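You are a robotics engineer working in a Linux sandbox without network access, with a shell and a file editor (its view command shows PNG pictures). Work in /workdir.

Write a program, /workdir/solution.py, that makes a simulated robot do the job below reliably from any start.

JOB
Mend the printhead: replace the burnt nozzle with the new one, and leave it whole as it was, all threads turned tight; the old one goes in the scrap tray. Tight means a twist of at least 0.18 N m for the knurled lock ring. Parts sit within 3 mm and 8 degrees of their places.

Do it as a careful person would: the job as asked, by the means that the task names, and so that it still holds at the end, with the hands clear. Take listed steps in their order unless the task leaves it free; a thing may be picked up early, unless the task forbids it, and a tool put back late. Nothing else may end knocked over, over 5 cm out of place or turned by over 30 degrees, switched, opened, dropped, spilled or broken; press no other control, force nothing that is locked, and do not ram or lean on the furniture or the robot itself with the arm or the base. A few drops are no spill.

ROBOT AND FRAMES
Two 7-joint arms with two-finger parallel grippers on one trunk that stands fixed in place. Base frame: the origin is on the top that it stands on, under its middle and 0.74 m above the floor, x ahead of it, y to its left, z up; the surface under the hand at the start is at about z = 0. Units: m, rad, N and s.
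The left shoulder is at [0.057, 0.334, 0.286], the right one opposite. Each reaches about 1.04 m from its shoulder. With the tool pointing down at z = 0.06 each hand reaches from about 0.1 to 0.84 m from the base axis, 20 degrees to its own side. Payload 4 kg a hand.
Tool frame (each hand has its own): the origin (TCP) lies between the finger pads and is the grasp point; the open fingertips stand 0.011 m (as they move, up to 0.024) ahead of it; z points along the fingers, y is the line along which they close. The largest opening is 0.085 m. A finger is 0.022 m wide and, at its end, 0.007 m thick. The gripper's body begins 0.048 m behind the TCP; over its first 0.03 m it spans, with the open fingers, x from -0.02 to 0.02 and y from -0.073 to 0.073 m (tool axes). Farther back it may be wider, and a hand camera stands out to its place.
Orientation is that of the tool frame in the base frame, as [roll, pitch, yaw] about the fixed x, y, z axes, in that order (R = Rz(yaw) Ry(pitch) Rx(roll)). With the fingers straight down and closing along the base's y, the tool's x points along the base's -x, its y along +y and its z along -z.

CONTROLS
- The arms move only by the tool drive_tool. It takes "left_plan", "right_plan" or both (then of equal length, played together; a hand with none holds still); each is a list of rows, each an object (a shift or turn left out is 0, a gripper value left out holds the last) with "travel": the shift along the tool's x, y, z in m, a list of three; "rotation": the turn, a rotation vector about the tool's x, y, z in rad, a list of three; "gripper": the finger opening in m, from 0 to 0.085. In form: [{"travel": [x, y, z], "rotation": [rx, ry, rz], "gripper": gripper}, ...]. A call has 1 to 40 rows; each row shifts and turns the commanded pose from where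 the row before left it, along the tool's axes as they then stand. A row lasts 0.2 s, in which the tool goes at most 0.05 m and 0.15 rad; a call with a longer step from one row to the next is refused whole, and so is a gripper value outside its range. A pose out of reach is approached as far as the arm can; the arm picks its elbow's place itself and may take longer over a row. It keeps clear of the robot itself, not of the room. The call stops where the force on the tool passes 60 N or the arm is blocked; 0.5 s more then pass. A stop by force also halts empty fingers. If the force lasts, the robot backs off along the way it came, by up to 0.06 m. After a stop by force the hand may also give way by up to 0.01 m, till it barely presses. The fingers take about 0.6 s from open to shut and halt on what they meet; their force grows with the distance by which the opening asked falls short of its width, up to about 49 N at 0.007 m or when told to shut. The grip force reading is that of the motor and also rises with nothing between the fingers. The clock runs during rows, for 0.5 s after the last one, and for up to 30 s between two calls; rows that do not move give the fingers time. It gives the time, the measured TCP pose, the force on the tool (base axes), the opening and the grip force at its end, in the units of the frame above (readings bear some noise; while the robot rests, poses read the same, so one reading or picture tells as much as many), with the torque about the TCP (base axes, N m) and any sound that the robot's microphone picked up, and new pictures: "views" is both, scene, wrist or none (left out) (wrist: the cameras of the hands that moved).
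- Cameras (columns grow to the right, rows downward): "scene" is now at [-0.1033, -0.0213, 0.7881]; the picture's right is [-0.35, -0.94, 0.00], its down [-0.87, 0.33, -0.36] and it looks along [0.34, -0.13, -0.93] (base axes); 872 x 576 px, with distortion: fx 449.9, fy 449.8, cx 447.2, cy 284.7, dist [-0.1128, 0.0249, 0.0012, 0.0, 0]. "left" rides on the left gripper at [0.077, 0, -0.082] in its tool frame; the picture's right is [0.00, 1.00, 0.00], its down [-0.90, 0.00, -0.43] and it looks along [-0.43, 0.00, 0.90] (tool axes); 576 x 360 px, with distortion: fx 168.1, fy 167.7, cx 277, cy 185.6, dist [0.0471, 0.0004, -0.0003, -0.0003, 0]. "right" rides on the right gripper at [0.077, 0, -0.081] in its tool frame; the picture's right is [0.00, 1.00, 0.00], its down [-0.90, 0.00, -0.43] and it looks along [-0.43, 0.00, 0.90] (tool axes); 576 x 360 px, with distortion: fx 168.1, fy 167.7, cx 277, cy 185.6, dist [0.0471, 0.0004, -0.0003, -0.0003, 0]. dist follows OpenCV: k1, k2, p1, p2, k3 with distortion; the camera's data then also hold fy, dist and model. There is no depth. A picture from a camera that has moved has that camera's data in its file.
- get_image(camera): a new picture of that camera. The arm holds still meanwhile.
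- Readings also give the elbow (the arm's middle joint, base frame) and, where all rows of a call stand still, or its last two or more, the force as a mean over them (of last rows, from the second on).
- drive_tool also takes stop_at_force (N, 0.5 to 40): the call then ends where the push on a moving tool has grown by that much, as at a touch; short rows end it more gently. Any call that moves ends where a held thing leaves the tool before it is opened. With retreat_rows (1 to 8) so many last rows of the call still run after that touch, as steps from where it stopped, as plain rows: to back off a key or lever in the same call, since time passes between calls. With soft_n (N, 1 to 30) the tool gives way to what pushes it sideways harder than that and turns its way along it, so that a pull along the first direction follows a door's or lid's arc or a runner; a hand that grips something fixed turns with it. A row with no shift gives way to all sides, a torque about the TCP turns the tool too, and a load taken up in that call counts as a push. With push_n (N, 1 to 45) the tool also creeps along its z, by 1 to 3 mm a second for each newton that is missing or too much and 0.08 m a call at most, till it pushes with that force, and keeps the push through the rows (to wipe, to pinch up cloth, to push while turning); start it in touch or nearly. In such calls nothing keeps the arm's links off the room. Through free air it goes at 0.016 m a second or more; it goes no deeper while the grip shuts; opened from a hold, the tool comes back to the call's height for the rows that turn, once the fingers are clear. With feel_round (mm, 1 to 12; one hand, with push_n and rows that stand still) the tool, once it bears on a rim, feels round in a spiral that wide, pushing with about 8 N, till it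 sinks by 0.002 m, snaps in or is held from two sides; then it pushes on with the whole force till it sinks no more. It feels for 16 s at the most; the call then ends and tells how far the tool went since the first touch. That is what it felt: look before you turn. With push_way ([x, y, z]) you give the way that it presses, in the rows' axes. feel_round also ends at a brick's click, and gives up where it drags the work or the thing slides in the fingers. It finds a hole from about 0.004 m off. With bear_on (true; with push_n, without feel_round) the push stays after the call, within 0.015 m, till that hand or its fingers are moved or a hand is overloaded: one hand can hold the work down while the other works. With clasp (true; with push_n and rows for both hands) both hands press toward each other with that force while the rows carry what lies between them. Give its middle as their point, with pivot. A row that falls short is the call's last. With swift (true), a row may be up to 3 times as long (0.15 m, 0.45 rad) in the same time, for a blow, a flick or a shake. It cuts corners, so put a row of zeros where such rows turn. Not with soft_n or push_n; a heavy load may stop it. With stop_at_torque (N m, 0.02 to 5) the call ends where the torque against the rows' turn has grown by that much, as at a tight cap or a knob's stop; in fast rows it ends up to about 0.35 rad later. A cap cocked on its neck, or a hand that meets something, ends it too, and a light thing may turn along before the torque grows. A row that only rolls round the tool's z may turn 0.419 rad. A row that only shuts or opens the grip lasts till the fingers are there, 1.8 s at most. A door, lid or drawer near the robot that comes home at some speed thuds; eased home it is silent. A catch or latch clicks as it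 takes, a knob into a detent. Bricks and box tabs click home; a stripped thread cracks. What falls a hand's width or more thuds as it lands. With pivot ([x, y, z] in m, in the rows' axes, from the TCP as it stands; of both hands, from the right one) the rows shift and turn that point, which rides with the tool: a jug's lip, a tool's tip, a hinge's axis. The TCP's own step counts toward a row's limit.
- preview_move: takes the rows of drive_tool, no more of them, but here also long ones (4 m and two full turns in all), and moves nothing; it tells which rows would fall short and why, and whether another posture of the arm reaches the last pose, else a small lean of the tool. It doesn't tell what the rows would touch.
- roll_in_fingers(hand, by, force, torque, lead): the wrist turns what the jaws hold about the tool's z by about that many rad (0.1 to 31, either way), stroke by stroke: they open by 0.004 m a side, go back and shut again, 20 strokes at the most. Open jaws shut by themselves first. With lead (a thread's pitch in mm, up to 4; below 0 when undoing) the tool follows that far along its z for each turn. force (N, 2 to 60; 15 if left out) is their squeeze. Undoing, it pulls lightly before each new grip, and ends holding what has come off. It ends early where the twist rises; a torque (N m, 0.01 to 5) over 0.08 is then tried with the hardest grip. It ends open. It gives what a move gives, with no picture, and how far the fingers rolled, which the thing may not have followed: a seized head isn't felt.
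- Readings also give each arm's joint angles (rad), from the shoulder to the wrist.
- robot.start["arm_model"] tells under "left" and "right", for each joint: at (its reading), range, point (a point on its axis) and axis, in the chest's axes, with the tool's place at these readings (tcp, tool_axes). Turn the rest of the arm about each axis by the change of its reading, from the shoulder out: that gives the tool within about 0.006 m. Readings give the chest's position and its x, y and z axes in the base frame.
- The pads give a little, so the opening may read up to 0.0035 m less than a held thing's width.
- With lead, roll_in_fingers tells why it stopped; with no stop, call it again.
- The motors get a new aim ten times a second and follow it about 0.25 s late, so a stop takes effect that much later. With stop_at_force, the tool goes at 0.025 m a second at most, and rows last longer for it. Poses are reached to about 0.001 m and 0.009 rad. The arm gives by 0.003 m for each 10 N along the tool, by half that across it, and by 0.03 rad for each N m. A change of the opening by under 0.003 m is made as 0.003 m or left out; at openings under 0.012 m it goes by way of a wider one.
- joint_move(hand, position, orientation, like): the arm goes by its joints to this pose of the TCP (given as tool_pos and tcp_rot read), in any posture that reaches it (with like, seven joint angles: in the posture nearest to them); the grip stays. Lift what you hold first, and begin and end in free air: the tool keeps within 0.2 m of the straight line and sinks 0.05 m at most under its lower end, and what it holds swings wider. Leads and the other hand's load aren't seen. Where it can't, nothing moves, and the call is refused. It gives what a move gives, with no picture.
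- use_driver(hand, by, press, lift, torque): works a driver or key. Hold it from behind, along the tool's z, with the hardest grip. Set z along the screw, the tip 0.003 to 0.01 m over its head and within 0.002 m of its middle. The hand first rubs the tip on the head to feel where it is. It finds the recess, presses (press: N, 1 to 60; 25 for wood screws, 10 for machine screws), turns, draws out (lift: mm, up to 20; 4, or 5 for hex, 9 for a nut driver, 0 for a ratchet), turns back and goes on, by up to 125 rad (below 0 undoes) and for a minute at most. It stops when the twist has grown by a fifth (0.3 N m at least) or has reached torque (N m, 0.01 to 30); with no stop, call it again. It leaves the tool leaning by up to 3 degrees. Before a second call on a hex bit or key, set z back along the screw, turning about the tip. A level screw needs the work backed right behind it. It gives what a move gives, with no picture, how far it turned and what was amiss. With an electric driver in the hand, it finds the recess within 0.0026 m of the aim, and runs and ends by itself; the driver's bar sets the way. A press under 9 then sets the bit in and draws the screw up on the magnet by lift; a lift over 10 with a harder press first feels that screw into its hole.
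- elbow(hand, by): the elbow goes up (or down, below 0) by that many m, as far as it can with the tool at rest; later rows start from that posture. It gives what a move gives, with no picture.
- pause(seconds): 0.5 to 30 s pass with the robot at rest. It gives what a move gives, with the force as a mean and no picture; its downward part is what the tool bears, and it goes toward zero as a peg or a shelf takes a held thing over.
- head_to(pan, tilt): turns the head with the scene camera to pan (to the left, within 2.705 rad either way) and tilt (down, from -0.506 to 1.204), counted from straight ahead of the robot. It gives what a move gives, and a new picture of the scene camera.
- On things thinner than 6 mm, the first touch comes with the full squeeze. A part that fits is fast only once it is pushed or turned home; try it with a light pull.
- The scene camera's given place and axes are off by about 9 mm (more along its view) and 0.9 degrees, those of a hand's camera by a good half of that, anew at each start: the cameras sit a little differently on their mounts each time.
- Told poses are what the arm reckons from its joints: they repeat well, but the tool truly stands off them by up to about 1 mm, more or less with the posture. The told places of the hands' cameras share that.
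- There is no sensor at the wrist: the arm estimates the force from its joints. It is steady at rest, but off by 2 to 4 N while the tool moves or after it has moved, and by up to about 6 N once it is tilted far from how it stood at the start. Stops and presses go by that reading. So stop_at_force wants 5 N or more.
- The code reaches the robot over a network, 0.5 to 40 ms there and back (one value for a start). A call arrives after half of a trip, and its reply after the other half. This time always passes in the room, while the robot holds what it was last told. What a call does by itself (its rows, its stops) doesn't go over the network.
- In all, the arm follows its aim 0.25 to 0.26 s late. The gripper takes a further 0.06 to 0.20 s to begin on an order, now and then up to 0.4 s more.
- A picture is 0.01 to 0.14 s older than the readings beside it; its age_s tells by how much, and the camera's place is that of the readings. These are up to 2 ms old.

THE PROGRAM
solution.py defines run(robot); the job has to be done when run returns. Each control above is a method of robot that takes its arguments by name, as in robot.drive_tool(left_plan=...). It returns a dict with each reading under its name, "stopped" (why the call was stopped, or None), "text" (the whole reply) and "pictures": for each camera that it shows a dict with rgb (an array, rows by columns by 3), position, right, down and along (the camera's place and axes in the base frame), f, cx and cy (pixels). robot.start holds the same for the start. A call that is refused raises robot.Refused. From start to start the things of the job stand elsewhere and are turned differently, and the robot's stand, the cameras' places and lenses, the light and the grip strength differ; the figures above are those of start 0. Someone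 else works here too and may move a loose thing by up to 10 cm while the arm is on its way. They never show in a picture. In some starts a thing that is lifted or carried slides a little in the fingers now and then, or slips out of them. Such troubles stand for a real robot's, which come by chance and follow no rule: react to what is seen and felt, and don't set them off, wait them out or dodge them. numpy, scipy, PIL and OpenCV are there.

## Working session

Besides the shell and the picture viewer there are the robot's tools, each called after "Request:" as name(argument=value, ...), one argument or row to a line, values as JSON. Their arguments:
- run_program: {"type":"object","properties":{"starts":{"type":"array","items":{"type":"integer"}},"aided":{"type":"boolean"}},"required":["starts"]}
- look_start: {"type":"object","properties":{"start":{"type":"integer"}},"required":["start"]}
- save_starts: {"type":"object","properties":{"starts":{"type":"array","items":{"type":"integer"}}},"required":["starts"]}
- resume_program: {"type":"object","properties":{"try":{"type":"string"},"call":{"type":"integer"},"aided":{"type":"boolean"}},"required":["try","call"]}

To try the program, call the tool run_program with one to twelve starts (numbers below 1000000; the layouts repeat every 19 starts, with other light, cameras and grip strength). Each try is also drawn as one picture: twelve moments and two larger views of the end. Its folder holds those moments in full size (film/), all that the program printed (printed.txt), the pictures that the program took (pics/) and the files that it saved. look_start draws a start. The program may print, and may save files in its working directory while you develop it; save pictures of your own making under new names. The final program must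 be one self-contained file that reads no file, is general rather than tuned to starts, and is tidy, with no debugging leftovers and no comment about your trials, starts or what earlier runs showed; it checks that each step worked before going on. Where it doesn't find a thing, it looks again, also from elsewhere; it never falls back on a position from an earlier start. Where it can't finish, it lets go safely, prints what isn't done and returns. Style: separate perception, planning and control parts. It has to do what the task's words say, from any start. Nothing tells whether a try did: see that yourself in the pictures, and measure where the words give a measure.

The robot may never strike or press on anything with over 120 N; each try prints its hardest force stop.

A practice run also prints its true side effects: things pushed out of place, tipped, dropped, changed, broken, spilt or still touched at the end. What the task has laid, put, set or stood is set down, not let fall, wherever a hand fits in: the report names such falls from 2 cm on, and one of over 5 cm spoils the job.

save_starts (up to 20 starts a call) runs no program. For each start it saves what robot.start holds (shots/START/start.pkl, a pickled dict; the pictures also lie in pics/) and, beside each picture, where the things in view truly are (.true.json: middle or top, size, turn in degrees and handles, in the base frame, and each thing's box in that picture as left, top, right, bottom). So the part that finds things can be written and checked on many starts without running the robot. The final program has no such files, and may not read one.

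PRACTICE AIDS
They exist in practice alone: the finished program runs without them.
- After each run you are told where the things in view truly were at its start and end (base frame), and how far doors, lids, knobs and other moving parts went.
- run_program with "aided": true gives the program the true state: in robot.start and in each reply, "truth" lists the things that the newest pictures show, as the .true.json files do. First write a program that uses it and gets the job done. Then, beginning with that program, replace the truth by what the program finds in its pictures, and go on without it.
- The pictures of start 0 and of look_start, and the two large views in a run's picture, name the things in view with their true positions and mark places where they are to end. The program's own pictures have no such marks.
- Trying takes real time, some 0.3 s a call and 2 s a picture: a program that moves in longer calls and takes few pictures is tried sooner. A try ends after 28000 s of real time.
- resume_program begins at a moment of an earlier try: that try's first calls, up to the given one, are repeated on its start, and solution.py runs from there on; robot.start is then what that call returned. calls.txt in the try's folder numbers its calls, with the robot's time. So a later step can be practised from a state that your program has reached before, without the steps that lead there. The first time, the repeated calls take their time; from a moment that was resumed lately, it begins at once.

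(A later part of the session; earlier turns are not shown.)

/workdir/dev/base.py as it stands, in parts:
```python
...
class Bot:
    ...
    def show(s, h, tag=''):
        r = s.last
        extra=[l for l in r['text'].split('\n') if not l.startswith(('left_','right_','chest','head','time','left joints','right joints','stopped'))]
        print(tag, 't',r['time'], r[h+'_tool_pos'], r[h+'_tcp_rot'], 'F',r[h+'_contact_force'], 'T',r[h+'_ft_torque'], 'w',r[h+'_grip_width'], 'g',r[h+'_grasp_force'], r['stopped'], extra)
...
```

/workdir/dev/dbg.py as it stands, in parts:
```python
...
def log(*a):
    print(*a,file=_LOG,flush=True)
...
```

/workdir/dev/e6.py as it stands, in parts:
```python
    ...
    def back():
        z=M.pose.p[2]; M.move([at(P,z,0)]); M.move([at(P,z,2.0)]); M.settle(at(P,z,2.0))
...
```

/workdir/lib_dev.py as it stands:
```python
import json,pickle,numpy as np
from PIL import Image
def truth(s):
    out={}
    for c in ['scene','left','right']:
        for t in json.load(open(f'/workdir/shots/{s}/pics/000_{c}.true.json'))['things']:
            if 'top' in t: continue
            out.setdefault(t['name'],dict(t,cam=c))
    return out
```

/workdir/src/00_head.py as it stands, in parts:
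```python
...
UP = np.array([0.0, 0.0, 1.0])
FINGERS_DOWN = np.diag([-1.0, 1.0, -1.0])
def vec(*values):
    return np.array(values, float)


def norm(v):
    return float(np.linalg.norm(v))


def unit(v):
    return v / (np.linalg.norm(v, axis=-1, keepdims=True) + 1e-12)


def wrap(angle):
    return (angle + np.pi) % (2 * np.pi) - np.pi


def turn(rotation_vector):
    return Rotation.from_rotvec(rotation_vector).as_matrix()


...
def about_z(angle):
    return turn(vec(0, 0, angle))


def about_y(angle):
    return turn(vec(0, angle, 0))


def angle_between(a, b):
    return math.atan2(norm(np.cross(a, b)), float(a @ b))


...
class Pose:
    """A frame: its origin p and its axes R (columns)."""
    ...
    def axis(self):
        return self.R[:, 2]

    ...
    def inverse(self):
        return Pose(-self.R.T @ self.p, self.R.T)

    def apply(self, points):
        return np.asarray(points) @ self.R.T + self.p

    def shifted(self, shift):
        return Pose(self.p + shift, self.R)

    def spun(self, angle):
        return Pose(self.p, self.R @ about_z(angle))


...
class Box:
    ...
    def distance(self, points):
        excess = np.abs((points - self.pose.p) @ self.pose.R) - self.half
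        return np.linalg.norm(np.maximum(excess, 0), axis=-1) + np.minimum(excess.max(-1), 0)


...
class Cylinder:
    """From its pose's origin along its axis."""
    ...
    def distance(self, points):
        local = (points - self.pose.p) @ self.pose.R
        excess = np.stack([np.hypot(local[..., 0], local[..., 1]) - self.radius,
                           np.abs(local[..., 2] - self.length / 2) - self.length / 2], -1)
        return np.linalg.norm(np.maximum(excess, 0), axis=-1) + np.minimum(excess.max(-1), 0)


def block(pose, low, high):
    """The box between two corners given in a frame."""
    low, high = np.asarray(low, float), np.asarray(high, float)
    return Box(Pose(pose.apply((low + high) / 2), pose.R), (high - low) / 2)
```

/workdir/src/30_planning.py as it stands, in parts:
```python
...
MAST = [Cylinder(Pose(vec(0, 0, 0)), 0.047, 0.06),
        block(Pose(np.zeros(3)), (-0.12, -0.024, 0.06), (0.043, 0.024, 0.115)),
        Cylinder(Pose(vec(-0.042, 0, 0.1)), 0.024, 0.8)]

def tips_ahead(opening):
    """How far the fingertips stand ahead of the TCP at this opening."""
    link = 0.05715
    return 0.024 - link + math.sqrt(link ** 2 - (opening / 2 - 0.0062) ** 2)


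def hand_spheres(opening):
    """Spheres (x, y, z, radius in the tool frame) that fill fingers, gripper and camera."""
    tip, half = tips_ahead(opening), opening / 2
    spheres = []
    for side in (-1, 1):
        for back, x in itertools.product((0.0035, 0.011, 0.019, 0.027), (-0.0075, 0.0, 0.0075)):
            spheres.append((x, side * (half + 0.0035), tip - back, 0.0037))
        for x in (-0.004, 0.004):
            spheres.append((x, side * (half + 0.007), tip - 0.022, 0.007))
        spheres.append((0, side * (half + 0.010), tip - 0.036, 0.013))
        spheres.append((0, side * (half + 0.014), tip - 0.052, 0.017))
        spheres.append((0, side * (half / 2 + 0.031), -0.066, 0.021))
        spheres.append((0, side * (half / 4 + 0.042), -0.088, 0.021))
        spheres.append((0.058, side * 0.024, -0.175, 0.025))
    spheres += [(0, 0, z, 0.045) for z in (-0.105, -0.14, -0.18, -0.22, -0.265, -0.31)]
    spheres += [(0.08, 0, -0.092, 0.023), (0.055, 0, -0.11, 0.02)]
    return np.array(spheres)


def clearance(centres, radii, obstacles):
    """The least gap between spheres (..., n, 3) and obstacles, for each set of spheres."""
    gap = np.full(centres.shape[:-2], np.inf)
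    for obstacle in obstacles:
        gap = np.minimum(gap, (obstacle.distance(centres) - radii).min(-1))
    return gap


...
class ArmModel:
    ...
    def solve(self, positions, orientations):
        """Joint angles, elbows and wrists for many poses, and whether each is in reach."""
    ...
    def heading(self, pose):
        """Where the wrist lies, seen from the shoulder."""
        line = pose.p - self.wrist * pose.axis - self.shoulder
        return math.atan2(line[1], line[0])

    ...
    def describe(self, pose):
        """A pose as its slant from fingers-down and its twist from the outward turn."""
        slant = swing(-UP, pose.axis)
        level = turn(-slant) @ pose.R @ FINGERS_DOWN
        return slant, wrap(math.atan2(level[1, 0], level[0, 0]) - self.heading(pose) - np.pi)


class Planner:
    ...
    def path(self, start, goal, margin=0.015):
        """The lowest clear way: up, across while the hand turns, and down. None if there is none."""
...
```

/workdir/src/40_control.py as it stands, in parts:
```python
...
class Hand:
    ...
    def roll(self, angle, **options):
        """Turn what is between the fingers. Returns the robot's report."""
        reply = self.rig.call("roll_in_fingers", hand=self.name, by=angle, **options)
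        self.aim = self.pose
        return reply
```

```bash
cd /workdir && cat > src/10_things.py <<'EOF'
# ============================================================================
# The things of the job
# ============================================================================


@dataclass(frozen=True, eq=False)
class Part:
    """A round part. Its frame lies in the middle of its foot, with z along its axis."""
    name: str
    colour: str
    profile: tuple       # the stretches (z0, r0, z1, r1) that show in its colour
    length: float
    radius: float
    width: float         # where it is gripped
    reach: float         # the fingertips stay this far above its foot
    seat: float          # the height of its foot on the printhead
    lying_tilt: float = np.pi / 2

    @property
    def middle(self):
        """The middle of what shows in its colour."""
        return vec(0, 0, (self.profile[0][0] + self.profile[-1][2]) / 2)

    def hulls(self, corners=20):
        return [np.vstack([circle(r0, z0, corners), circle(r1, z1, corners)]) for z0, r0, z1, r1 in self.profile]

    def body(self, pose):
        return Cylinder(pose, self.radius, self.length)

    def resting(self, place, heading=None, level=0.0):
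        """Its pose on a level surface, with its middle over a place: upright, or lying towards a heading."""
        R = np.eye(3) if heading is None else about_z(heading) @ about_y(self.lying_tilt)
        lowest = 0.0 if heading is None else (np.vstack(self.hulls()) @ R.T)[:, 2].min()
        return Pose(vec(*(place[:2] - (R @ self.middle)[:2]), level - lowest), R)


@dataclass(frozen=True, eq=False)
class Fixture:
    """A thing that stands on the table. Its frame lies on the table, with x along its long side."""
    name: str
    probes: tuple        # (colour, points): what a picture shows at these points
    boxes: tuple         # the room that it takes
    symmetry: float = np.pi

    def bodies(self, pose):
        return [Box(pose @ box.pose, box.half) for box in self.boxes]


def circle(radius, z, count, phase=0.0):
    angles = phase + np.arange(count) * 2 * np.pi / count
    return np.stack([radius * np.cos(angles), radius * np.sin(angles), np.full(count, z)], 1)


def rectangle(half_x, half_y, z, count=6):
    steps = np.linspace(-1, 1, count)
    return np.array([(x * half_x, y * half_y, z) for x in steps for y in steps if max(abs(x), abs(y)) == 1])


def upright_box(half_x, half_y, height):
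    return block(Pose(np.zeros(3)), (-half_x, -half_y, 0), (half_x, half_y, height))


NOZZLE_PROFILE = ((0.020, 0.0085, 0.023, 0.0085), (0.023, 0.006, 0.039, 0.006), (0.039, 0.004, 0.045, 0.001))
NEW = Part("new nozzle", "gold", NOZZLE_PROFILE, 0.045, 0.0085, 0.012, 0.024, 0.0745, math.radians(98))
BURNT = Part("burnt nozzle", "black", NOZZLE_PROFILE, 0.045, 0.0085, 0.012, 0.024, 0.0745, math.radians(98))
RING = Part("lock ring", "red", ((0.0, 0.015, 0.013, 0.015),), 0.013, 0.015, 0.030, 0.002, 0.0875)
DUCT = Part("fan duct", "orange", ((0.0, 0.023, 0.042, 0.023),), 0.042, 0.023, 0.046, 0.0175, 0.066)
DUCT_TOP = DUCT.seat + DUCT.length
MARKS, MARK_RADIUS = 12, 0.0150

LEAFLET_FACE = Pose(np.zeros(3), turn(vec(-0.47, 0, 0)))
PRINTHEAD = Fixture("printhead",
                    (("blue", rectangle(0.058, 0.038, 0.006)), ("wood", rectangle(0.075, 0.055, 0.0)),
                     ("orange", circle(0.018, DUCT_TOP - 0.004, 12))),
                    (upright_box(0.065, 0.045, 0.008), upright_box(0.045, 0.027, 0.066),
                     upright_box(0.011, 0.011, 0.094)))
TRAY = Fixture("scrap tray",
               (("gold", rectangle(0.054, 0.039, 0.025)), ("wood", rectangle(0.072, 0.057, 0.015))),
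               (upright_box(0.06, 0.045, 0.004),
                *(block(Pose(np.zeros(3)), (x - 0.002, -0.045, 0), (x + 0.002, 0.045, 0.025)) for x in (-0.058, 0.058)),
                *(block(Pose(np.zeros(3)), (-0.06, y - 0.002, 0), (0.06, y + 0.002, 0.025)) for y in (-0.043, 0.043))))
HOLDER = Fixture("nozzle holder",
                 (("teal", rectangle(0.028, 0.021, 0.028)), ("wood", rectangle(0.044, 0.037, 0.016))),
                 (upright_box(0.032, 0.025, 0.028),))
LEAFLET = Fixture("leaflet",
                  (("grey", LEAFLET_FACE.apply([(x, 0, 0.012) for x in np.linspace(-0.2, 0.2, 17)])),
                   ("grey", LEAFLET_FACE.apply([(x, 0, z) for x in (-0.2, 0.2) for z in np.linspace(0.02, 0.12, 6)])),
                   ("wood", np.array([(x, -0.012, 0) for x in np.linspace(-0.2, 0.2, 17)])),
                   ("wood", LEAFLET_FACE.apply([(x, 0, z) for x in (-0.222, 0.222) for z in np.linspace(0, 0.06, 5)]))),
                  (block(LEAFLET_FACE, (-0.21, 0, 0), (0.21, 0.03, 0.3)),
                   block(Pose(np.zeros(3)), (-0.21, 0.08, 0), (0.21, 0.2, 0.15))), 2 * np.pi)


EOF
cat > src/20_perception.py <<'EOF'
# ============================================================================
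# Perception
# ============================================================================


def ramp(values, zero, one):
    return np.clip((values - zero) / (one - zero), 0, 1)


@dataclass
class Camera:
    """A pinhole camera. Its pose's axes are the picture's right, its down and the view."""
    pose: Pose
    focal: np.ndarray
    centre: np.ndarray

    def project(self, points):
        local = (points - self.pose.p) @ self.pose.R
        return local[..., :2] / np.maximum(local[..., 2:], 0.005) * self.focal + self.centre

    def onto_level(self, pixels, height):
        flat = (np.asarray(pixels) - self.centre) / self.focal
        rays = np.concatenate([flat, np.ones_like(flat[..., :1])], -1) @ self.pose.R.T
        return self.pose.p + rays * (height - self.pose.p[2]) / np.minimum(rays[..., 2:], -1e-3)

    def remounted(self, correction):
        return Camera(self.pose @ correction, self.focal, self.centre)


class Picture:
    """An undistorted picture, and how far each of its pixels is of each colour.

    Colours are taken against that of the table, which removes the light's cast and strength."""

    def __init__(self, data):
        axes = np.stack([data["right"], data["down"], data["along"]], 1)
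        self.camera = Camera(Pose(np.array(data["position"]), Rotation.from_matrix(axes).as_matrix()),
                             vec(data["f"], data.get("fy", data["f"])), vec(data["cx"], data["cy"]))
        (fx, fy), (cx, cy) = self.camera.focal, self.camera.centre
        matrix = np.array([[fx, 0, cx], [0, fy, cy], [0, 0, 1]])
        rgb = np.asarray(data["rgb"], np.float32)
        self.size = rgb.shape[1::-1]
        maps = cv2.initUndistortRectifyMap(matrix, np.array(data.get("dist", np.zeros(5))), None, matrix,
                                           self.size, cv2.CV_32FC1)
        table = self._table_colour(rgb)
        self.lit = table is not None
        rgb = cv2.GaussianBlur(cv2.remap(rgb, *maps, cv2.INTER_LINEAR), (0, 0), 0.5)
        self._classify((rgb + 4) / ((table if self.lit else 255) + 4))

    @staticmethod
    def _table_colour(rgb):
        pixels = rgb[::4, ::4].reshape(-1, 3)
        r, g, b = pixels.T
        wooden = (r > 30) & (r < 252) & (g > 0.66 * r) & (g < 1.08 * r) & (b > 0.42 * g) & (b < 0.84 * g)
        return np.median(pixels[wooden], 0) if wooden.mean() > 0.03 else None

    def _classify(self, rgb):
        redness, yellowness = np.log(rgb[..., 0] / rgb[..., 1]), np.log(rgb[..., 1] / rgb[..., 2])
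        self.brightness = rgb.max(-1)
        seen = ramp(self.brightness, 0.12, 0.22)
        plain = ramp(np.abs(redness), 0.4, 0.2)
        wood = seen * ramp(np.abs(redness), 0.3, 0.15) * ramp(yellowness, -0.3, -0.18) * ramp(yellowness, 0.5, 0.2)
        grey = plain * ramp(yellowness, -0.18, -0.3) * ramp(yellowness, -0.65, -0.5)
        dark = ramp(self.brightness, 0.55, 0.25) * np.maximum(1 - seen, grey)
        self.hidden = self._reaching_the_border(dark > 0.3)
        self.colours = {
            "wood": wood,
            "grey": grey * ramp(self.brightness, 0.4, 0.6),
            "black": dark * ~self.hidden,
            "gold": seen * ramp(yellowness, 0.2, 0.5) * ramp(redness, 0.6, 0.42) * ramp(redness, -0.3, -0.15),
            "orange": seen * ramp(redness - 0.25 * yellowness.clip(-0.4, 1), 0.15, 0.4) * ramp(redness, 1.3, 1.0),
            "red": seen * ramp(redness, 0.2, 0.55) * ramp(yellowness - 0.2 * redness, 0.2, -0.05),
            "teal": seen * ramp(redness, -0.3, -0.6) * ramp(yellowness, -0.6, -0.48),
            "blue": seen * ramp(redness, -0.22, -0.4) * ramp(yellowness, -0.48, -0.62),
        }

    @staticmethod
    def _reaching_the_border(mask):
        """The gripper, which hides what is behind it, is dark and reaches the picture's border."""
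        labels = cv2.connectedComponents(mask.astype(np.uint8))[1]
        border = np.unique(np.r_[labels[0], labels[-1], labels[:, 0], labels[:, -1]])
        return cv2.dilate(np.isin(labels, border[border > 0]).astype(np.uint8), np.ones((3, 3))) > 0

    def sample(self, layer, points):
        """A layer's values where the points show; zero outside the picture."""
        pixels = self.camera.project(points).astype(np.float32)
        return cv2.remap(np.asarray(layer, np.float32), pixels.reshape(len(pixels), -1, 2).clip(-9, 9999), None,
                         cv2.INTER_LINEAR).reshape(pixels.shape[:-1])


# ---- Fixtures ---------------------------------------------------------------

def fixture_scores(fixture, pictures, places, yaw):
    """How well the pictures show the fixture at each place (0 to 1)."""
    scores = []
    for colour, probes in fixture.probes:
        points = places[:, None] + probes @ about_z(yaw).T
        shown = sum(p.sample(p.colours[colour], points).mean(1) for p in pictures)
        in_view = sum(p.sample(~p.hidden, points).mean(1) for p in pictures)
        scores.append(shown / np.maximum(in_view, 0.6))
    return np.prod(scores, 0) ** (1 / len(scores))


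def find_fixture(fixture, pictures, around, reach, yaws=None):
    """The fixture's pose within reach of a place, or None."""
    def search(centre, span, step, angles):
        offsets = np.arange(-span, span + step / 2, step)
        places = np.array([(centre[0] + x, centre[1] + y, 0) for x in offsets for y in offsets])
        return places, np.array([fixture_scores(fixture, pictures, places, yaw) for yaw in angles])

    yaws = np.arange(0, fixture.symmetry, 0.15) if yaws is None else yaws
    places, scores = search(around, reach, 0.011, yaws)
    yaw_index, place_index = np.unravel_index(scores.argmax(), scores.shape)
    yaws = yaws[yaw_index] + np.linspace(-0.15, 0.15, 21)
    places, scores = search(places[place_index], 0.016, 0.002, yaws)
    if scores.max() < 0.55:
        return None
    weights = np.maximum(scores - 0.93 * scores.max(), 0)
    return Pose(np.average(places, 0, weights.sum(0)), about_z(np.average(yaws, 0, weights.sum(1))))


# ---- Round parts ------------------------------------------------------------

def coverage(outlines, pixels, softness=0.45):
    """How far each pixel lies within the convex hulls of these sets of picture points."""
    depth = np.full(len(pixels), -np.inf)
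    for outline in outlines:
        hull = outline[cv2.convexHull(outline.astype(np.float32), returnPoints=False)[:, 0]]
        inward = unit((np.roll(hull, -1, 0) - hull)[:, ::-1] * (-1, 1))
        depth = np.maximum(depth, (pixels @ inward.T - (hull * inward).sum(1)).min(1))
    return 0.5 + 0.5 * np.tanh(depth / (2 * softness))


class Patch:
    """The pixels of one picture round the place where a part is thought to be."""

    def __init__(self, picture, part, pose, margin):
        self.camera, self.hulls = picture.camera, part.hulls()
        centre = pose.apply(part.middle)
        spread = np.linalg.norm(np.vstack(self.hulls) - part.middle, axis=1).max() + margin
        corners = self.camera.project(centre + circle(spread, 0, 12) @ self.camera.pose.R.T * 1.1)
        low, high = np.clip([corners.min(0), corners.max(0)], 0, picture.size).astype(int)
        self.stride = max(1, int((high - low).max()) // 55)
        window = np.s_[low[1]:high[1]:self.stride, low[0]:high[0]:self.stride]
        self.pixels = np.mgrid[window][::-1].reshape(2, -1).T.astype(float)
        self.shown = picture.colours[part.colour][window].ravel()
        telling = np.maximum(self.shown + picture.colours["wood"][window].ravel(), 0.3).clip(0, 1)
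        self.weights = telling * np.maximum(~picture.hidden[window].ravel(), self.shown)

    def drawn(self, pose):
        outlines = [self.camera.project(pose.apply(hull)) for hull in self.hulls]
        return coverage(outlines, self.pixels, 0.45 * self.stride)

    def misfit(self, pose):
        return self.weights * (self.drawn(pose) - self.shown)

    def overlap(self, pose):
        drawn = self.drawn(pose)
        return vec(self.weights @ np.minimum(drawn, self.shown), self.weights @ np.maximum(drawn, self.shown),
                   drawn.sum())


@dataclass
class Sighting:
    pose: Pose
    agreement: float     # the share of outline and colour that coincide
    misfit: float


SLIDE = np.eye(6)[:2]
SLIDE_AND_TURN = np.eye(6)[[0, 1, 5]]
ANY_WAY = np.eye(6)


def fit_part(part, pictures, guess, freedoms, margin=0.008):
    """Move the part's outline onto its colour. Freedoms are rows of (shift, turn) in base axes."""
    patches = [patch for patch in (Patch(p, part, guess, margin) for p in pictures) if len(patch.pixels)]
    if not patches:
        return Sighting(guess, 0.0, np.inf)
    centre = guess.apply(part.middle)

    def moved(amounts):
        motion = amounts @ freedoms
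        R = turn(motion[3:] * 0.08) @ guess.R
        return Pose(centre + motion[:3] * 0.001 - R @ part.middle, R)

    def misfit(amounts):
        return np.concatenate([*(patch.misfit(moved(amounts)) for patch in patches), 0.1 * amounts])

    def slopes(amounts):
        here = misfit(amounts)
        return np.stack([(misfit(amounts + step) - here) / 0.05 for step in 0.05 * np.eye(len(amounts))], 1)

    fit = least_squares(misfit, np.zeros(len(freedoms)), slopes, x_scale=2.0, ftol=1e-4, xtol=1e-3, max_nfev=25)
    pose = moved(fit.x)
    both, either, drawn = sum(patch.overlap(pose) for patch in patches)
    return Sighting(pose, both / max(either, 0.5 * drawn, 1e-6), fit.cost)


def blobs(picture, part, ignored=()):
    """Pixels in the middle of patches of the part's colour and size, but not in front of ignored boxes."""
    mask = (picture.colours[part.colour] > 0.5).astype(np.uint8)
    count, _, stats, centres = cv2.connectedComponentsWithStats(mask)
    camera, found = picture.camera, []
    side = sum((z1 - z0) * (r0 + r1) for z0, r0, z1, r1 in part.profile)
    for area, pixel in zip(stats[1:, cv2.CC_STAT_AREA], centres[1:]):
        place = camera.onto_level(pixel, part.middle[2])
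        depth = (place - camera.pose.p) @ camera.pose.axis
        size = area * (depth / camera.focal[0]) ** 2 / side
        sight = np.linspace(camera.pose.p, camera.onto_level(pixel, 0.0), 200)
        if area >= 6 and 0.15 < size < 5 and all(box.distance(sight).min() > 0.002 for box in ignored):
            found.append((abs(math.log(size)), pixel))
    return [pixel for _, pixel in sorted(found, key=lambda entry: entry[0])]


# ---- Hand cameras -----------------------------------------------------------

def find_marks(picture, around):
    """Pixels of the dark marks on top of the fan duct, whose axis is near a place. Empty if it doesn't show."""
    layer = np.log(picture.brightness + 0.1)
    offsets = np.arange(-0.008, 0.0081, 0.0008)
    places = np.array([(around[0] + x, around[1] + y, 0) for x in offsets for y in offsets])
    pitch, best = 2 * np.pi / MARKS, (0.0, None, None)
    for phase in np.linspace(0, pitch, 8, endpoint=False):
        marks, gaps = (picture.sample(layer, places[:, None] + circle(MARK_RADIUS, DUCT_TOP, MARKS, phase + shift))
                       for shift in (0, pitch / 2))
        contrast = np.median(np.minimum(gaps, np.roll(gaps, 1, 1)) - marks, 1) - marks.std(1)
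        if contrast.max() > best[0]:
            best = (contrast.max(), places[contrast.argmax()], phase)
    contrast, place, phase = best
    if contrast < 0.1:
        return np.zeros((0, 2))
    window = np.array([(x, y, 0) for x in np.linspace(-0.0045, 0.0045, 19) for y in np.linspace(-0.003, 0.003, 13)])
    found = []
    for index, mark in enumerate(place + circle(MARK_RADIUS, DUCT_TOP, MARKS, phase)):
        offsets = window @ about_z(phase + index * pitch).T
        for _ in range(4):
            values = picture.sample(layer, mark + offsets)
            darkness = ramp(values, *np.percentile(values, (70, 25)) + (1e-3, 0))
            mark = mark + darkness @ offsets / max(darkness.sum(), 1e-6)
        found.append(picture.camera.project(mark))
    return np.array(found)


def calibrate(sightings, around):
    """From (told camera, pixels of the duct's marks): the camera's true mount and the printhead's axis."""
    def mount_of(x):
        return Pose(x[:3] * 0.001, turn(x[3:6] * 0.001))

    def errors(x):
        parts = [x[:3] / 25, x[3:6] / 60]
        for camera, pixels in sightings:
            offsets = camera.remounted(mount_of(x)).onto_level(pixels, DUCT_TOP)[:, :2] * 1000 - x[6:8]
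            bearings = np.arctan2(offsets[:, 1], offsets[:, 0]) * MARKS
            askew = np.angle(np.exp(1j * bearings) * np.exp(-1j * bearings).sum()) / MARKS
            parts += [np.hypot(*offsets.T) - x[8], askew * x[8]]
        return np.concatenate(parts)

    def middles(x):
        return np.concatenate([x[:3] / 5, x[3:6] / 10] + [
            camera.remounted(mount_of(x)).onto_level(pixels, DUCT_TOP)[:, :2].mean(0) * 1000 - x[6:8]
            for camera, pixels in sightings] + [x[8:] - MARK_RADIUS * 1000])

    rough = least_squares(middles, np.r_[np.zeros(6), around[:2] * 1000, MARK_RADIUS * 1000]).x
    fit = least_squares(errors, rough, loss="soft_l1", f_scale=0.3)
    return mount_of(fit.x), vec(*fit.x[6:8] * 0.001, 0), float(np.percentile(np.abs(fit.fun[6:]), 80)) * 0.001


EOF
cat > dev/t_fix.py <<'EOF'
import sys,time,pickle,glob
exec(open('src/00_head.py').read()+open('src/10_things.py').read()+open('src/20_perception.py').read())
sys.path.insert(0,'.')
from lib_dev import truth
for s in [s for s in list(range(38))+[56] if s!=18]:
    st=pickle.load(open(f'shots/{s}/start.pkl','rb')); T=truth(s); t0=time.time()
    p=Picture(st['pictures']['scene']); out=[]
    h=find_fixture(PRINTHEAD,[p],vec(0.35,0,0),0.35)
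    def err(pose,c,yaw,sym):
        if pose is None: return 'NONE'
        y=math.atan2(pose.R[1,0],pose.R[0,0]); 
        return f"{np.round((pose.p[:2]-c[:2]-off)*1000).astype(int)} {math.degrees(wrap((y-math.radians(yaw))*2)/2):.0f}° {sc:.2f}"
    def score(f,pose): return 0 if pose is None else fixture_scores(f,[p],pose.p[None],math.atan2(pose.R[1,0],pose.R[0,0]))[0]
    P=np.array(T['fan duct']['centre']); off=0; sc=score(PRINTHEAD,h); out.append(err(h,P,-90,0))
    if h is None: print(s,out); continue
    off=h.p[:2]-P[:2]
    for f,n in ((TRAY,'scrap tray'),(HOLDER,'nozzle holder'),(LEAFLET,'printhead leaflet')):
        q=find_fixture(f,[p],h.p,0.4,None if f is not LEAFLET else -np.pi/2+np.arange(-0.9,0.91,0.075)); sc=score(f,q)
        if n not in T: out.append(str(q is not None)); continue
        c=np.array(T[n]['centre'])
        if f is LEAFLET: c=c+about_z(math.radians(T[n]['yaw']))@vec(0,-0.094,0); lf=q
        if f is TRAY: tr=q
        out.append(err(q,c,T[n]['yaw'],0))
    ign=(LEAFLET.bodies(lf) if lf else [])+(TRAY.bodies(tr) if tr else [])+PRINTHEAD.bodies(h)
    bl=[p.camera.onto_level(b,0.03) for b in blobs(p,NEW,ign)]
    bl=[b for b in bl if norm(b-h.p)<0.5]
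    out.append([int(norm(b[:2]-off-np.array(T['new nozzle']['centre'][:2]))*1000) for b in bl])
    print(s,*out,f'{time.time()-t0:.1f}s',sep=' | ')
EOF
python3 dev/t_fix.py
```

```text
0 | [1 0] 0° 0.90 | [1 1] -1° 1.00 | [ 1 -1] 2° 1.00 | [9 0] 1° 0.82 | [0, 193, 194] | 1.6s
1 | [-2 -3] -1° 0.91 | [-3  7] -2° 1.00 | [ 4 -4] -3° 1.00 | [1 0] -1° 0.96 | [2] | 1.6s
2 | [6 1] -1° 0.89 | [-2  4] -2° 1.00 | [2 1] -2° 0.99 | [ 2 -1] -1° 0.97 | [5] | 1.6s
3 | [6 2] 0° 0.89 | [-2  0] -2° 1.00 | [3 1] -2° 1.00 | [ 7 -1] -1° 0.90 | [1] | 1.6s
4 | [ 9 15] -0° 0.88 | [ 2 -4] -1° 1.00 | [-1  3] 7° 1.00 | [ 7 -3] 0° 0.96 | [1] | 1.6s
5 | [  8 -21] 1° 0.89 | [ 5 -1] -1° 1.00 | [-3 -1] 8° 0.99 | [ 4 -1] 1° 0.99 | [3] | 1.6s
6 | [11  3] -0° 0.90 | [ 1 -1] 0° 1.00 | [1 1] -2° 1.00 | [9 0] -0° 0.89 | [1] | 1.5s
7 | [-1 -4] 1° 0.89 | [ 2 -2] 1° 1.00 | [-1  1] -2° 1.00 | [ 7 -2] 1° 0.88 | [3] | 1.7s
8 | [ 3 -5] 1° 0.91 | [0 0] -1° 1.00 | [-4  0] -89° 0.92 | [ 5 -2] 0° 0.93 | [1] | 1.7s
9 | [ 0 12] 2° 0.91 | [3 1] -1° 1.00 | [-7 -7] -89° 0.92 | [7 2] 1° 0.84 | [5] | 1.6s
10 | [ 4 -8] -1° 0.93 | [-3  3] -2° 1.00 | [ 4 -2] -3° 1.00 | [ 8 -1] -1° 0.85 | [3] | 1.7s
11 | [-1  2] 0° 0.88 | [0 1] -1° 1.00 | True | [ 7 -2] 0° 0.91 | [1] | 1.7s
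12 | [ 5 25] -0° 0.87 | [-1  0] -1° 1.00 | [3 3] -2° 1.00 | [ 3 -1] -1° 0.97 | [0] | 1.6s
13 | [-12  -3] 1° 0.92 | [3 9] 2° 1.00 | [-4 -8] -2° 1.00 | [1 3] 1° 0.90 | [13] | 1.6s
14 | [14 15] 1° 0.89 | [ 5 -1] 1° 1.00 | [-2  0] 1° 1.00 | [10 -1] 2° 0.90 | [3] | 1.6s
15 | [-1 16] 1° 0.88 | [0 0] -1° 1.00 | [1 1] -3° 1.00 | [ 0 -2] -1° 1.00 | [0] | 1.6s
16 | [20 16] 1° 0.88 | [ 5 -6] 1° 1.00 | [-9 -3] 87° 0.96 | [11 -2] 2° 0.83 | [5] | 1.6s
17 | [-10  -5] -0° 0.88 | [-2  2] -1° 1.00 | [ 2 -2] 2° 1.00 | [ 0 -2] -0° 0.93 | [2] | 1.6s
19 | [ 3 -6] 0° 0.88 | [-1 -1] -1° 1.00 | [2 2] -2° 1.00 | [ 6 -2] -0° 0.89 | [2] | 1.6s
20 | [7 0] 0° 0.90 | [2 3] 1° 1.00 | [-5 -6] -90° 0.92 | [4 2] 0° 0.91 | [0] | 1.5s
21 | [-19  19] 1° 0.89 | [5 2] -1° 1.00 | [-4 -2] 2° 1.00 | [3 2] 1° 0.86 | [3] | 1.5s
22 | [ 4 -8] 0° 0.90 | [ 1 -1] -1° 1.00 | [ 1 -1] -2° 1.00 | [ 8 -1] 0° 0.84 | [1] | 1.5s
23 | [-12  -1] -0° 0.91 | [3 2] -1° 1.00 | [-2 -3] 3° 1.00 | [6 3] 1° 0.89 | [1] | 1.5s
24 | [15 15] 0° 0.89 | [0 5] -1° 1.00 | [ 2 -1] -2° 1.00 | [6 2] -0° 0.88 | [1] | 1.5s
25 | [ -2 -15] 1° 0.88 | [6 0] 1° 1.00 | [-7 -1] -89° 0.99 | [2 2] 1° 0.99 | [2] | 1.5s
26 | [ 1 10] 1° 0.87 | [ 4 -4] -1° 1.00 | [-2  4] -2° 1.00 | [ 8 -2] 0° 0.96 | [6] | 1.7s
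27 | [-5  8] 0° 0.91 | [ 0 -1] -2° 1.00 | [2 1] -2° 1.00 | [ 6 -1] -0° 0.92 | [1] | 1.6s
28 | [-18 -16] 1° 0.91 | [5 5] 1° 1.00 | [-4 -7] -2° 1.00 | [3 1] 1° 0.89 | [4] | 1.7s
29 | [11  2] -1° 0.91 | [-1  4] -2° 1.00 | [ 2 -2] 1° 1.00 | [6 0] -0° 0.96 | [2] | 1.7s
30 | [-11 -12] 2° 0.91 | True | True | [0 3] 1° 0.96 | [5] | 1.7s
31 | [-19 -13] 1° 0.91 | [3 2] -1° 1.00 | [ 0 -3] 8° 0.98 | [9 3] 0° 0.79 | [3] | 1.5s
32 | [-10   1] 1° 0.91 | [0 4] -1° 1.00 | [ 1 -3] 2° 1.00 | [5 4] -0° 0.83 | [16] | 1.7s
33 | [  0 -15] -0° 0.92 | [-2  4] -2° 1.00 | [ 3 -4] 1° 1.00 | [ 5 -2] -0° 0.94 | [1] | 1.5s
34 | [ 2 21] -0° 0.89 | [-1  1] -2° 0.99 | [2 0] -3° 1.00 | [ 6 -2] -1° 0.87 | [0] | 1.7s
35 | [ -6 -16] 1° 0.89 | [ 4 -5] 1° 1.00 | [-2  1] -1° 0.98 | [ 8 -2] 1° 0.83 | [3] | 1.5s
36 | [14 19] 0° 0.87 | [ 4 -3] -1° 1.00 | [-2  3] 7° 0.97 | [13 -1] 2° 0.87 | [6] | 1.5s
37 | [-1 -9] 1° 0.88 | [ 5 -4] 1° 1.00 | [-4  0] 2° 1.00 | [ 1 -1] 2° 0.95 | [9] | 1.5s
56 | [-8 -2] -1° 0.89 | [-1  0] -1° 1.00 | [1 1] -2° 1.00 | [ 6 -1] 1° 0.83 | [1] | 1.6s
```

```bash
cd /workdir && python3 -c "
import pickle,numpy as np
d=pickle.load(open('shots/18/start.pkl','rb'))
for k,v in d['pictures'].items(): print(k,v['rgb'].max(),v['rgb'].mean(), np.percentile(v['rgb'],[50,99]))
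"; grep -n "roll_" runs/011_start0/log.txt | cut -c1-420 | sed -n '1,3p;5,7p;10,11p'; sed -n '/new_over/,/new_done/p' runs/011_start0/log.txt | cut -c1-260; sed -n '/ring_over/,/roll/p' runs/011_start0/log.txt | cut -c1-260
```

```text
scene 209 0.24744096160380563 [0. 2.]
right 11 0.8877234439300411 [0. 5.]
left 9 0.6078301826131687 [0. 4.]
31:  #32 72.1 roll_ r n0 {'by': -4.0, 'force': 30, 'lead': -1.0} p 0.2895 0.0654 0.1137 r [3.14, 0.001, 3.042] F [0.6, -0.5, -0.3] w 0.0452 g 0.2 q7 1.431 ['fingers rolled: -3.997', 'strokes: 3']
36:  #36 92.6 roll_ r n0 {'by': -4.0, 'force': 30, 'lead': -1.0} p 0.2897 0.0655 0.1133 r [3.138, 0.004, 3.046] F [1.5, 1.4, 0.0] w 0.0448 g 0.0 q7 1.436 ['fingers rolled: -3.997', 'strokes: 2']
41:  #40 113.1 roll_ r n0 {'by': -4.0, 'force': 30, 'lead': -1.0} p 0.2898 0.0654 0.1136 r [3.14, 0.002, 3.042] F [0.6, 1.9, -0.7] w 0.0448 g 0.0 q7 1.438 ['fingers rolled: -3.997', 'strokes: 2']
51:  #48 152.2 roll_ r n0 {'by': -4.0, 'force': 30, 'lead': -1.0} p 0.2897 0.0662 0.1206 r [3.141, 0.004, 3.044] F [0.5, 0.1, -0.7] w 0.0301 g 48.2 q7 1.452 ['fingers rolled: -3.997', 'strokes: 2', 'stopped: it has come off its thread and is still held']
122:  #115 257.9 roll_ r n0 {'by': 4.0, 'force': 15, 'lead': 1.0, 'torque': 0.4} p 0.2896 0.0660 0.1119 r [3.14, 0.002, -0.955] F [0.8, 0.0, -0.6] w 0.0448 g 0.1 q7 -1.71 ['fingers rolled: 3.997', 'strokes: 2']
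128:  #120 276.1 roll_ r n0 {'by': 4.0, 'force': 15, 'lead': 1.0, 'torque': 0.4} p 0.2899 0.0653 0.1113 r [3.141, 0.0, -0.96] F [1.1, 0.8, 0.9] w 0.0439 g 0.1 q7 -1.785 ['fingers rolled: 3.997', 'strokes: 2']
146:  #135 337.2 roll_ r n0 {'by': 4.0, 'force': 15, 'lead': 1.0, 'torque': 0.4} p 0.2899 0.0653 0.1099 r [3.142, -0.002, 1.19] F [0.0, 0.7, -0.8] w 0.0445 g 0.0 q7 -0.056 ['fingers rolled: 2.513', 'strokes: 3', 'stopped: the twist at the wrist rose to the torque asked for']
LOOK new_over new nozzle ([0.29, 0.064, 0.119], -134.0, 1) rel [ -0.2  -0.3 -26.3]
  #92 216.0 drive l n7 {'stop_at_force': 6.0} p 0.2903 0.0648 0.1228 r [3.14, -0.002, -0.854] F [0.9, -0.3, 1.8] w 0.0124 g 32.2 q7 -0.19 ['stopped in row 7 (left hand): TOUCH']
LOOK new_in new nozzle ([0.29, 0.065, 0.097], -134.0, 0) rel [ -0.3   0.2 -25.8]
  #94 217.0 drive l n1  p 0.2903 0.0648 0.1227 r [3.14, -0.002, -0.854] F [1.2, -0.5, 1.3] w 0.0301 g 0.1 q7 -0.19 
  #95 217.8 drive l n1  p 0.2896 0.0648 0.1506 r [-3.141, -0.004, -0.854] F [1.0, -0.5, -1.4] w 0.0301 g 0.2 q7 -0.162 
LOOK new_done new nozzle ([0.29, 0.065, 0.097], -134.0, 0) rel [  0.4   0.2 -53.6]
LOOK ring_over knurled lock ring ([0.29, 0.065, 0.131], -32.0, 1) rel [ -0.7  -0.7 -18.8]
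  #111 245.9 drive r n12 {'stop_at_force': 10} p 0.2909 0.0655 0.1163 r [-3.14, -0.005, 3.037] F [0.7, 1.2, 1.2] w 0.0301 g 43.8 q7 1.73 ['stopped in row 12 (right hand): TOUCH']
LOOK ring_on knurled lock ring ([0.29, 0.065, 0.097], -32.0, 0) rel [ -0.9  -0.5 -19.3]
LOOK ring_on new nozzle ([0.29, 0.065, 0.097], -133.0, 0) rel [ -0.9  -0.5 -19.3]
  #113 246.8 drive r n1  p 0.2899 0.0659 0.1161 r [-3.14, -0.005, 3.037] F [1.4, 1.0, -0.1] w 0.04 g 0.1 q7 1.728 
  #114 247.6 drive r n1  p 0.2903 0.0643 0.1126 r [-3.14, -0.005, 3.047] F [0.2, 0.4, 0.6] w 0.04 g 0.0 q7 1.735 
  #115 257.9 roll_ r n0 {'by': 4.0, 'force': 15, 'lead': 1.0, 'torque': 0.4} p 0.2896 0.0660 0.1119 r [3.14, 0.002, -0.955] F [0.8, 0.0, -0.6] w 0.0448 g 0.1 q7 -1.71 ['fingers rolled: 3.997', 'strokes: 2']
```

```bash
cd /workdir && python3 -c "
import pickle,numpy as np,cv2
from PIL import Image
d=pickle.load(open('shots/18/start.pkl','rb'))
M=np.zeros((720,872+576,3),np.uint8)
for k,(y,x) in dict(scene=(0,0),left=(0,872),right=(360,872)).items():
    a=cv2.GaussianBlur(d['pictures'][k]['rgb'].astype(np.float32),(0,0),2); lo,hi=np.percentile(a,[1,99]); a=np.clip((a-lo)/(hi-lo),0,1)*255
    M[y:y+a.shape[0],x:x+a.shape[1]]=a
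Image.fromarray(M).save('pics/a.png')"
```

```text
(no output)
```

View /workdir/pics/a.png

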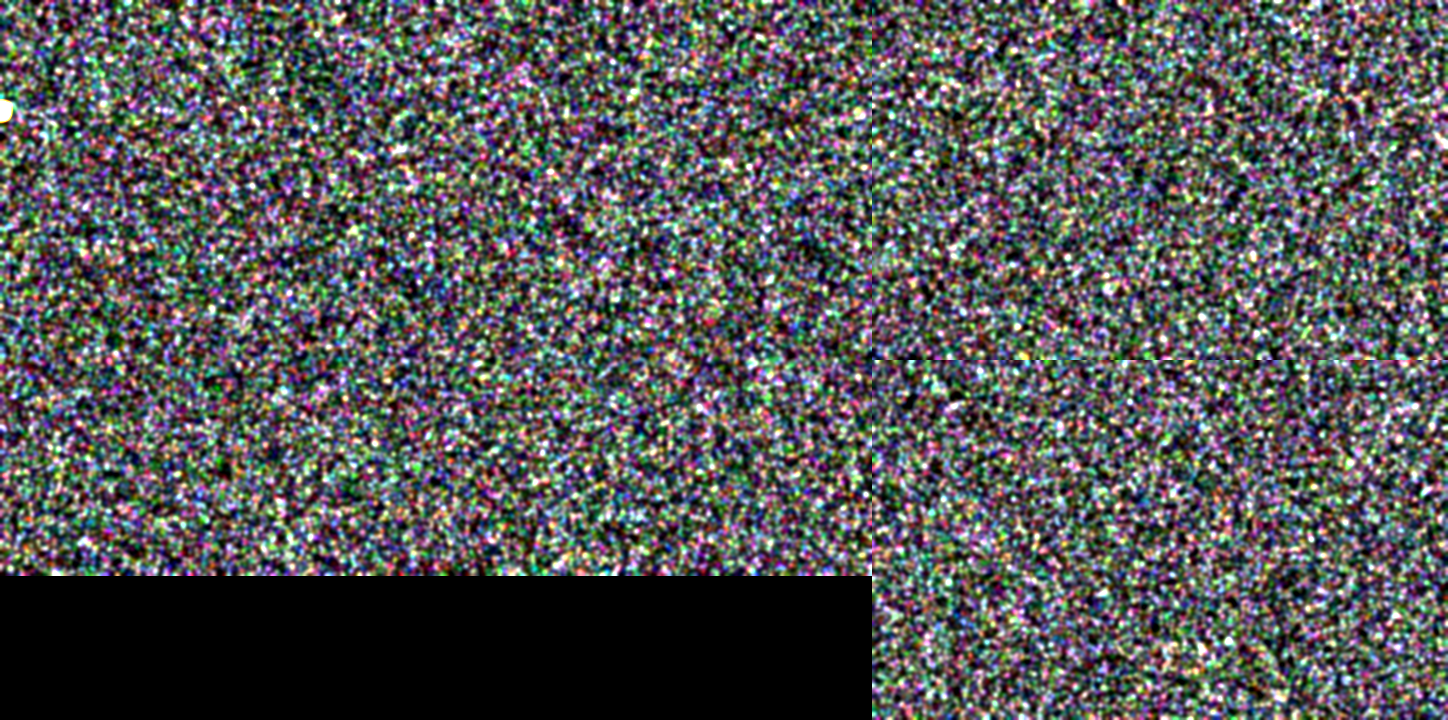

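```bash
cd /workdir && python3 - <<'EOF'
import re
s=open('src/10_things.py').read()
s=s.replace('''    seat: float          # the height of its foot on the printhead
''','''    seat: float          # the height of its foot on the printhead
    depth: float         # how far it goes up till it is clear of the printhead
''')
s=s.replace("0.012, 0.024, 0.0745, math","0.012, 0.0245, 0.0745, 0.028, math").replace("0.002, 0.0875)","0.002, 0.0875, 0.04)").replace("0.0175, 0.066)","0.0175, 0.066, 0.061)")
open('src/10_things.py','w').write(s)

s=open('src/20_perception.py').read()
s=s.replace('''def blobs(picture''','''def triangulate(cameras, pixels):
    rays = [unit(camera.onto_level(pixel, -1.0) - camera.pose.p) for camera, pixel in zip(cameras, pixels)]
    across = [np.eye(3) - np.outer(ray, ray) for ray in rays]
    return np.linalg.solve(sum(across), sum(a @ camera.pose.p for a, camera in zip(across, cameras)))


def find_pose(part, pictures, place):
    """The part's pose, however it stands or lies, with its middle near a place."""
    turns = [np.eye(3)] + [about_z(k * np.pi / 6) @ about_y(part.lying_tilt) for k in range(12)]
    guesses = [Pose(place - R @ part.middle, R) for R in turns]
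    patches = [Patch(picture, part, guesses[0], 0.004) for picture in pictures]
    lying = sorted(guesses[1:], key=lambda pose: sum((patch.misfit(pose) ** 2).sum() for patch in patches))
    free = min((fit_part(part, pictures, guess, ANY_WAY) for guess in guesses[:1] + lying[:3]),
               key=lambda sighting: sighting.misfit)
    middle, axis = free.pose.apply(part.middle), free.pose.axis
    if free.pose.tilt < np.pi / 4:
        rest = fit_part(part, pictures, part.resting(middle), SLIDE)
    else:
        rest = fit_part(part, pictures, part.resting(middle, math.atan2(axis[1], axis[0])), SLIDE_AND_TURN)
    log('   pose', part.name, 'free', np.round(middle, 4), round(math.degrees(free.pose.tilt), 1), round(free.agreement, 2), round(free.misfit, 1), 'rest', np.round(rest.pose.apply(part.middle), 4), round(rest.agreement, 2), round(rest.misfit, 1))  #DBG
    near = (norm(rest.pose.apply(part.middle) - middle) < 0.003 and angle_between(rest.pose.axis, axis) < 0.25)
    return rest if near and rest.agreement > free.agreement - 0.06 else free


def blobs(picture''')
open('src/20_perception.py','w').write(s)

s=open('src/30_planning.py').read()
s=s.replace('''        for x in (-0.004, 0.004):
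''','''        for x in (-0.01, 0.01):
            spheres.append((x, side * (half + 0.0035), tip - 0.001, 0.0014))
        for x in (-0.004, 0.004):
''')
s=s.replace('''def tips_ahead''','''LENS = vec(0.077, 0, -0.082)
PLAY = 0.02              # by this much the open fingers are wider than the part between them


def tips_ahead''')
s=s.rstrip('\n')+'''


def load_spheres(part, hold):
    """Spheres that outline a held part, in the tool frame."""
    points = np.vstack([circle(radius, z, 8) for z in np.linspace(0.002, part.length - 0.002, 3)
                        for radius in (0.0, part.radius - 0.002)])
    return np.c_[hold.apply(np.unique(points, axis=0)), np.full(27, 0.002)]


def viewpoints(planner, target, count, ahead=0.055, margin=0.012):
    """Clear hand poses from which the camera sees the target from directions far apart."""
    slants = [np.zeros(3)] + [slant * side for slant in (0.35, 0.7) for side in circle(1, 0, 8)]
    turns = [turn(slant) @ about_z(k * np.pi / 8) @ FINGERS_DOWN for slant in slants for k in range(16)]
    poses = [Pose(target - R @ vec(-0.005, 0, ahead), R) for R in turns]
    lenses = np.array([pose.apply(LENS) for pose in poses])
    sights = target + np.linspace(0.2, 0.9, 12)[:, None] * (lenses - target)[:, None]
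    usable = (planner.room(poses) > margin) & (clearance(sights, 0.0, planner.obstacles) > 0.004)
    poses = [pose for pose, good in zip(poses, usable) if good]
    directions = unit(lenses[usable] - target)
    worth = np.array([-0.8 * angle_between(pose.axis, -UP) for pose in poses]) - 2 * np.maximum(directions[:, 2] - 0.9, 0)
    chosen, apart = [], np.array([0.1 * abs(planner.arm.describe(pose)[1]) + 1 for pose in poses])
    while poses and len(chosen) < count:
        index = (apart + worth - 9 * (apart < 0.25)).argmax()
        if apart[index] < 0.25:
            break
        chosen.append(poses[index])
        apart = np.minimum(apart, np.linalg.norm(directions - directions[index], axis=1))
    return sorted(chosen, key=lambda pose: planner.arm.describe(pose)[1])


def grasps(part):
    """(cost, the tool's pose in the part's frame): pads along the axis, leant in their own plane."""
    ahead = tips_ahead(part.width)
    chord = math.sqrt(part.radius ** 2 - (part.width / 2) ** 2)
    for lean in np.radians((0, 15, -15, 30, -30, 45, -45, 80, -80, 90, -90)):
        R = FINGERS_DOWN @ about_y(lean)
        edge = R[:, 0] * np.sign(-R[2, 0] or 1)
        side = np.sign(edge[0])
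        for aside in (0.0,) if lean == 0 else np.arange(-0.012, 0.0121, 0.002):
            corner = vec(side * (0.011 * math.cos(lean)) + aside, 0, 0)
            overhang = max(side * corner[0] - chord, 0) * abs(math.tan(lean)) if chord else 0.0
            tips = corner + UP * (part.reach - min(overhang, 0.022 * abs(math.sin(lean)))) - 0.011 * edge
            grasp = Pose(tips - ahead * R[:, 2], R)
            line = grasp.inverse().apply(np.linspace(0, 1, 20)[:, None] * UP * part.profile[-1][2])
            line = line[np.linspace(0, 1, 20) * part.profile[-1][2] < (0.039 if chord else part.length)]
            held = ((np.abs(line[:, 0]) < 0.011) & (line[:, 2] < ahead) & (line[:, 2] > ahead - 0.036)).sum()
            held *= part.profile[-1][2] / 19
            if held >= 0.007:
                yield abs(lean) + 60 * max(0.014 - held, 0) + 10 * abs(aside), grasp


def spins(pose, count=24):
    return [pose.spun(k * 2 * np.pi / count) for k in range(count)]


def pose_costs(planner, poses, back):
    """How awkward each working pose is, with the way out of it; infinite where it can't be taken."""
    room = np.minimum(planner.room(poses), planner.room([pose.shifted(back(pose)) for pose in poses]))
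    return np.array([0.1 * abs(planner.arm.describe(pose)[1]) + 40 * max(0.012 - gap, 0) if gap > 0 else np.inf
                     for pose, gap in zip(poses, room)])


class Bench:
    """What is known of the things on the table."""

    def __init__(self):
        self.fixtures, self.parts = {}, {}

    def obstacles(self, but=None):
        bodies = [body for fixture, pose in self.fixtures.items() for body in fixture.bodies(pose)]
        return MAST + bodies + [part.body(pose) for part, pose in self.parts.items() if part is not but]

    def seat(self, part):
        return Pose(self.fixtures[PRINTHEAD].p + UP * part.seat)

    def is_mounted(self, pose):
        """Whether a part in this pose is on the printhead's axis."""
        return norm((pose.p - self.fixtures[PRINTHEAD].p)[:2]) < 0.006 and pose.tilt < 0.3

    def lookalikes(self, part):
        """Boxes that show the part's colour too."""
        fixtures = (LEAFLET, TRAY) if part is NEW else (LEAFLET,)
        return MAST + [body for f in fixtures if f in self.fixtures for body in f.bodies(self.fixtures[f])]


'''
open('src/30_planning.py','w').write(s)
EOF
cat > dev/t_grasp.py <<'EOF'
exec(open('src/00_head.py').read()+open('src/10_things.py').read()+open('src/30_planning.py').read())
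from PIL import Image
rows=[]
for part in (NEW,RING,DUCT):
    G=sorted(grasps(part),key=lambda g:g[0]); print(part.name,len(G))
    byl={}
    for c,g in G: byl.setdefault(round(math.degrees(math.atan2(g.axis[0],-g.axis[2]))),[]).append((c,g))
    ims=[]
    for l in sorted(byl):
        if l<0: continue
        im=np.full((330,330,3),255,np.uint8); f=lambda p:(int(165+p[0]*4000),int(310-p[2]*4000))
        for z0,r0,z1,r1 in part.profile+((0,.0025,.02,.0025),)*(part is NEW): cv2.fillPoly(im,[np.array([f((-r0,0,z0)),f((r0,0,z0)),f((r1,0,z1)),f((-r1,0,z1))])],(220,190,90))
        a=tips_ahead(part.width)
        for k,(c,g) in list(enumerate(byl[l]))[::-1]:
            cv2.polylines(im,[np.array([f(g.apply(vec(x,0,z))) for x,z in((-.011,a),(.011,a),(.011,a-.036),(-.011,a-.036))])],True,(255,0,0) if k==0 else (150,150,150),2 if k==0 else 1)
        cv2.putText(im,f'{l} n{len(byl[l])} c{byl[l][0][0]:.2f}',(5,20),0,0.6,(0,0,0)); ims.append(im)
    rows.append(np.hstack(ims+[np.zeros((330,330,3),np.uint8)]*(6-len(ims))))
Image.fromarray(np.vstack(rows)).save('pics/a.png')
EOF
python3 dev/t_grasp.py
```

```text
new nozzle 87
lock ring 53
fan duct 87
```

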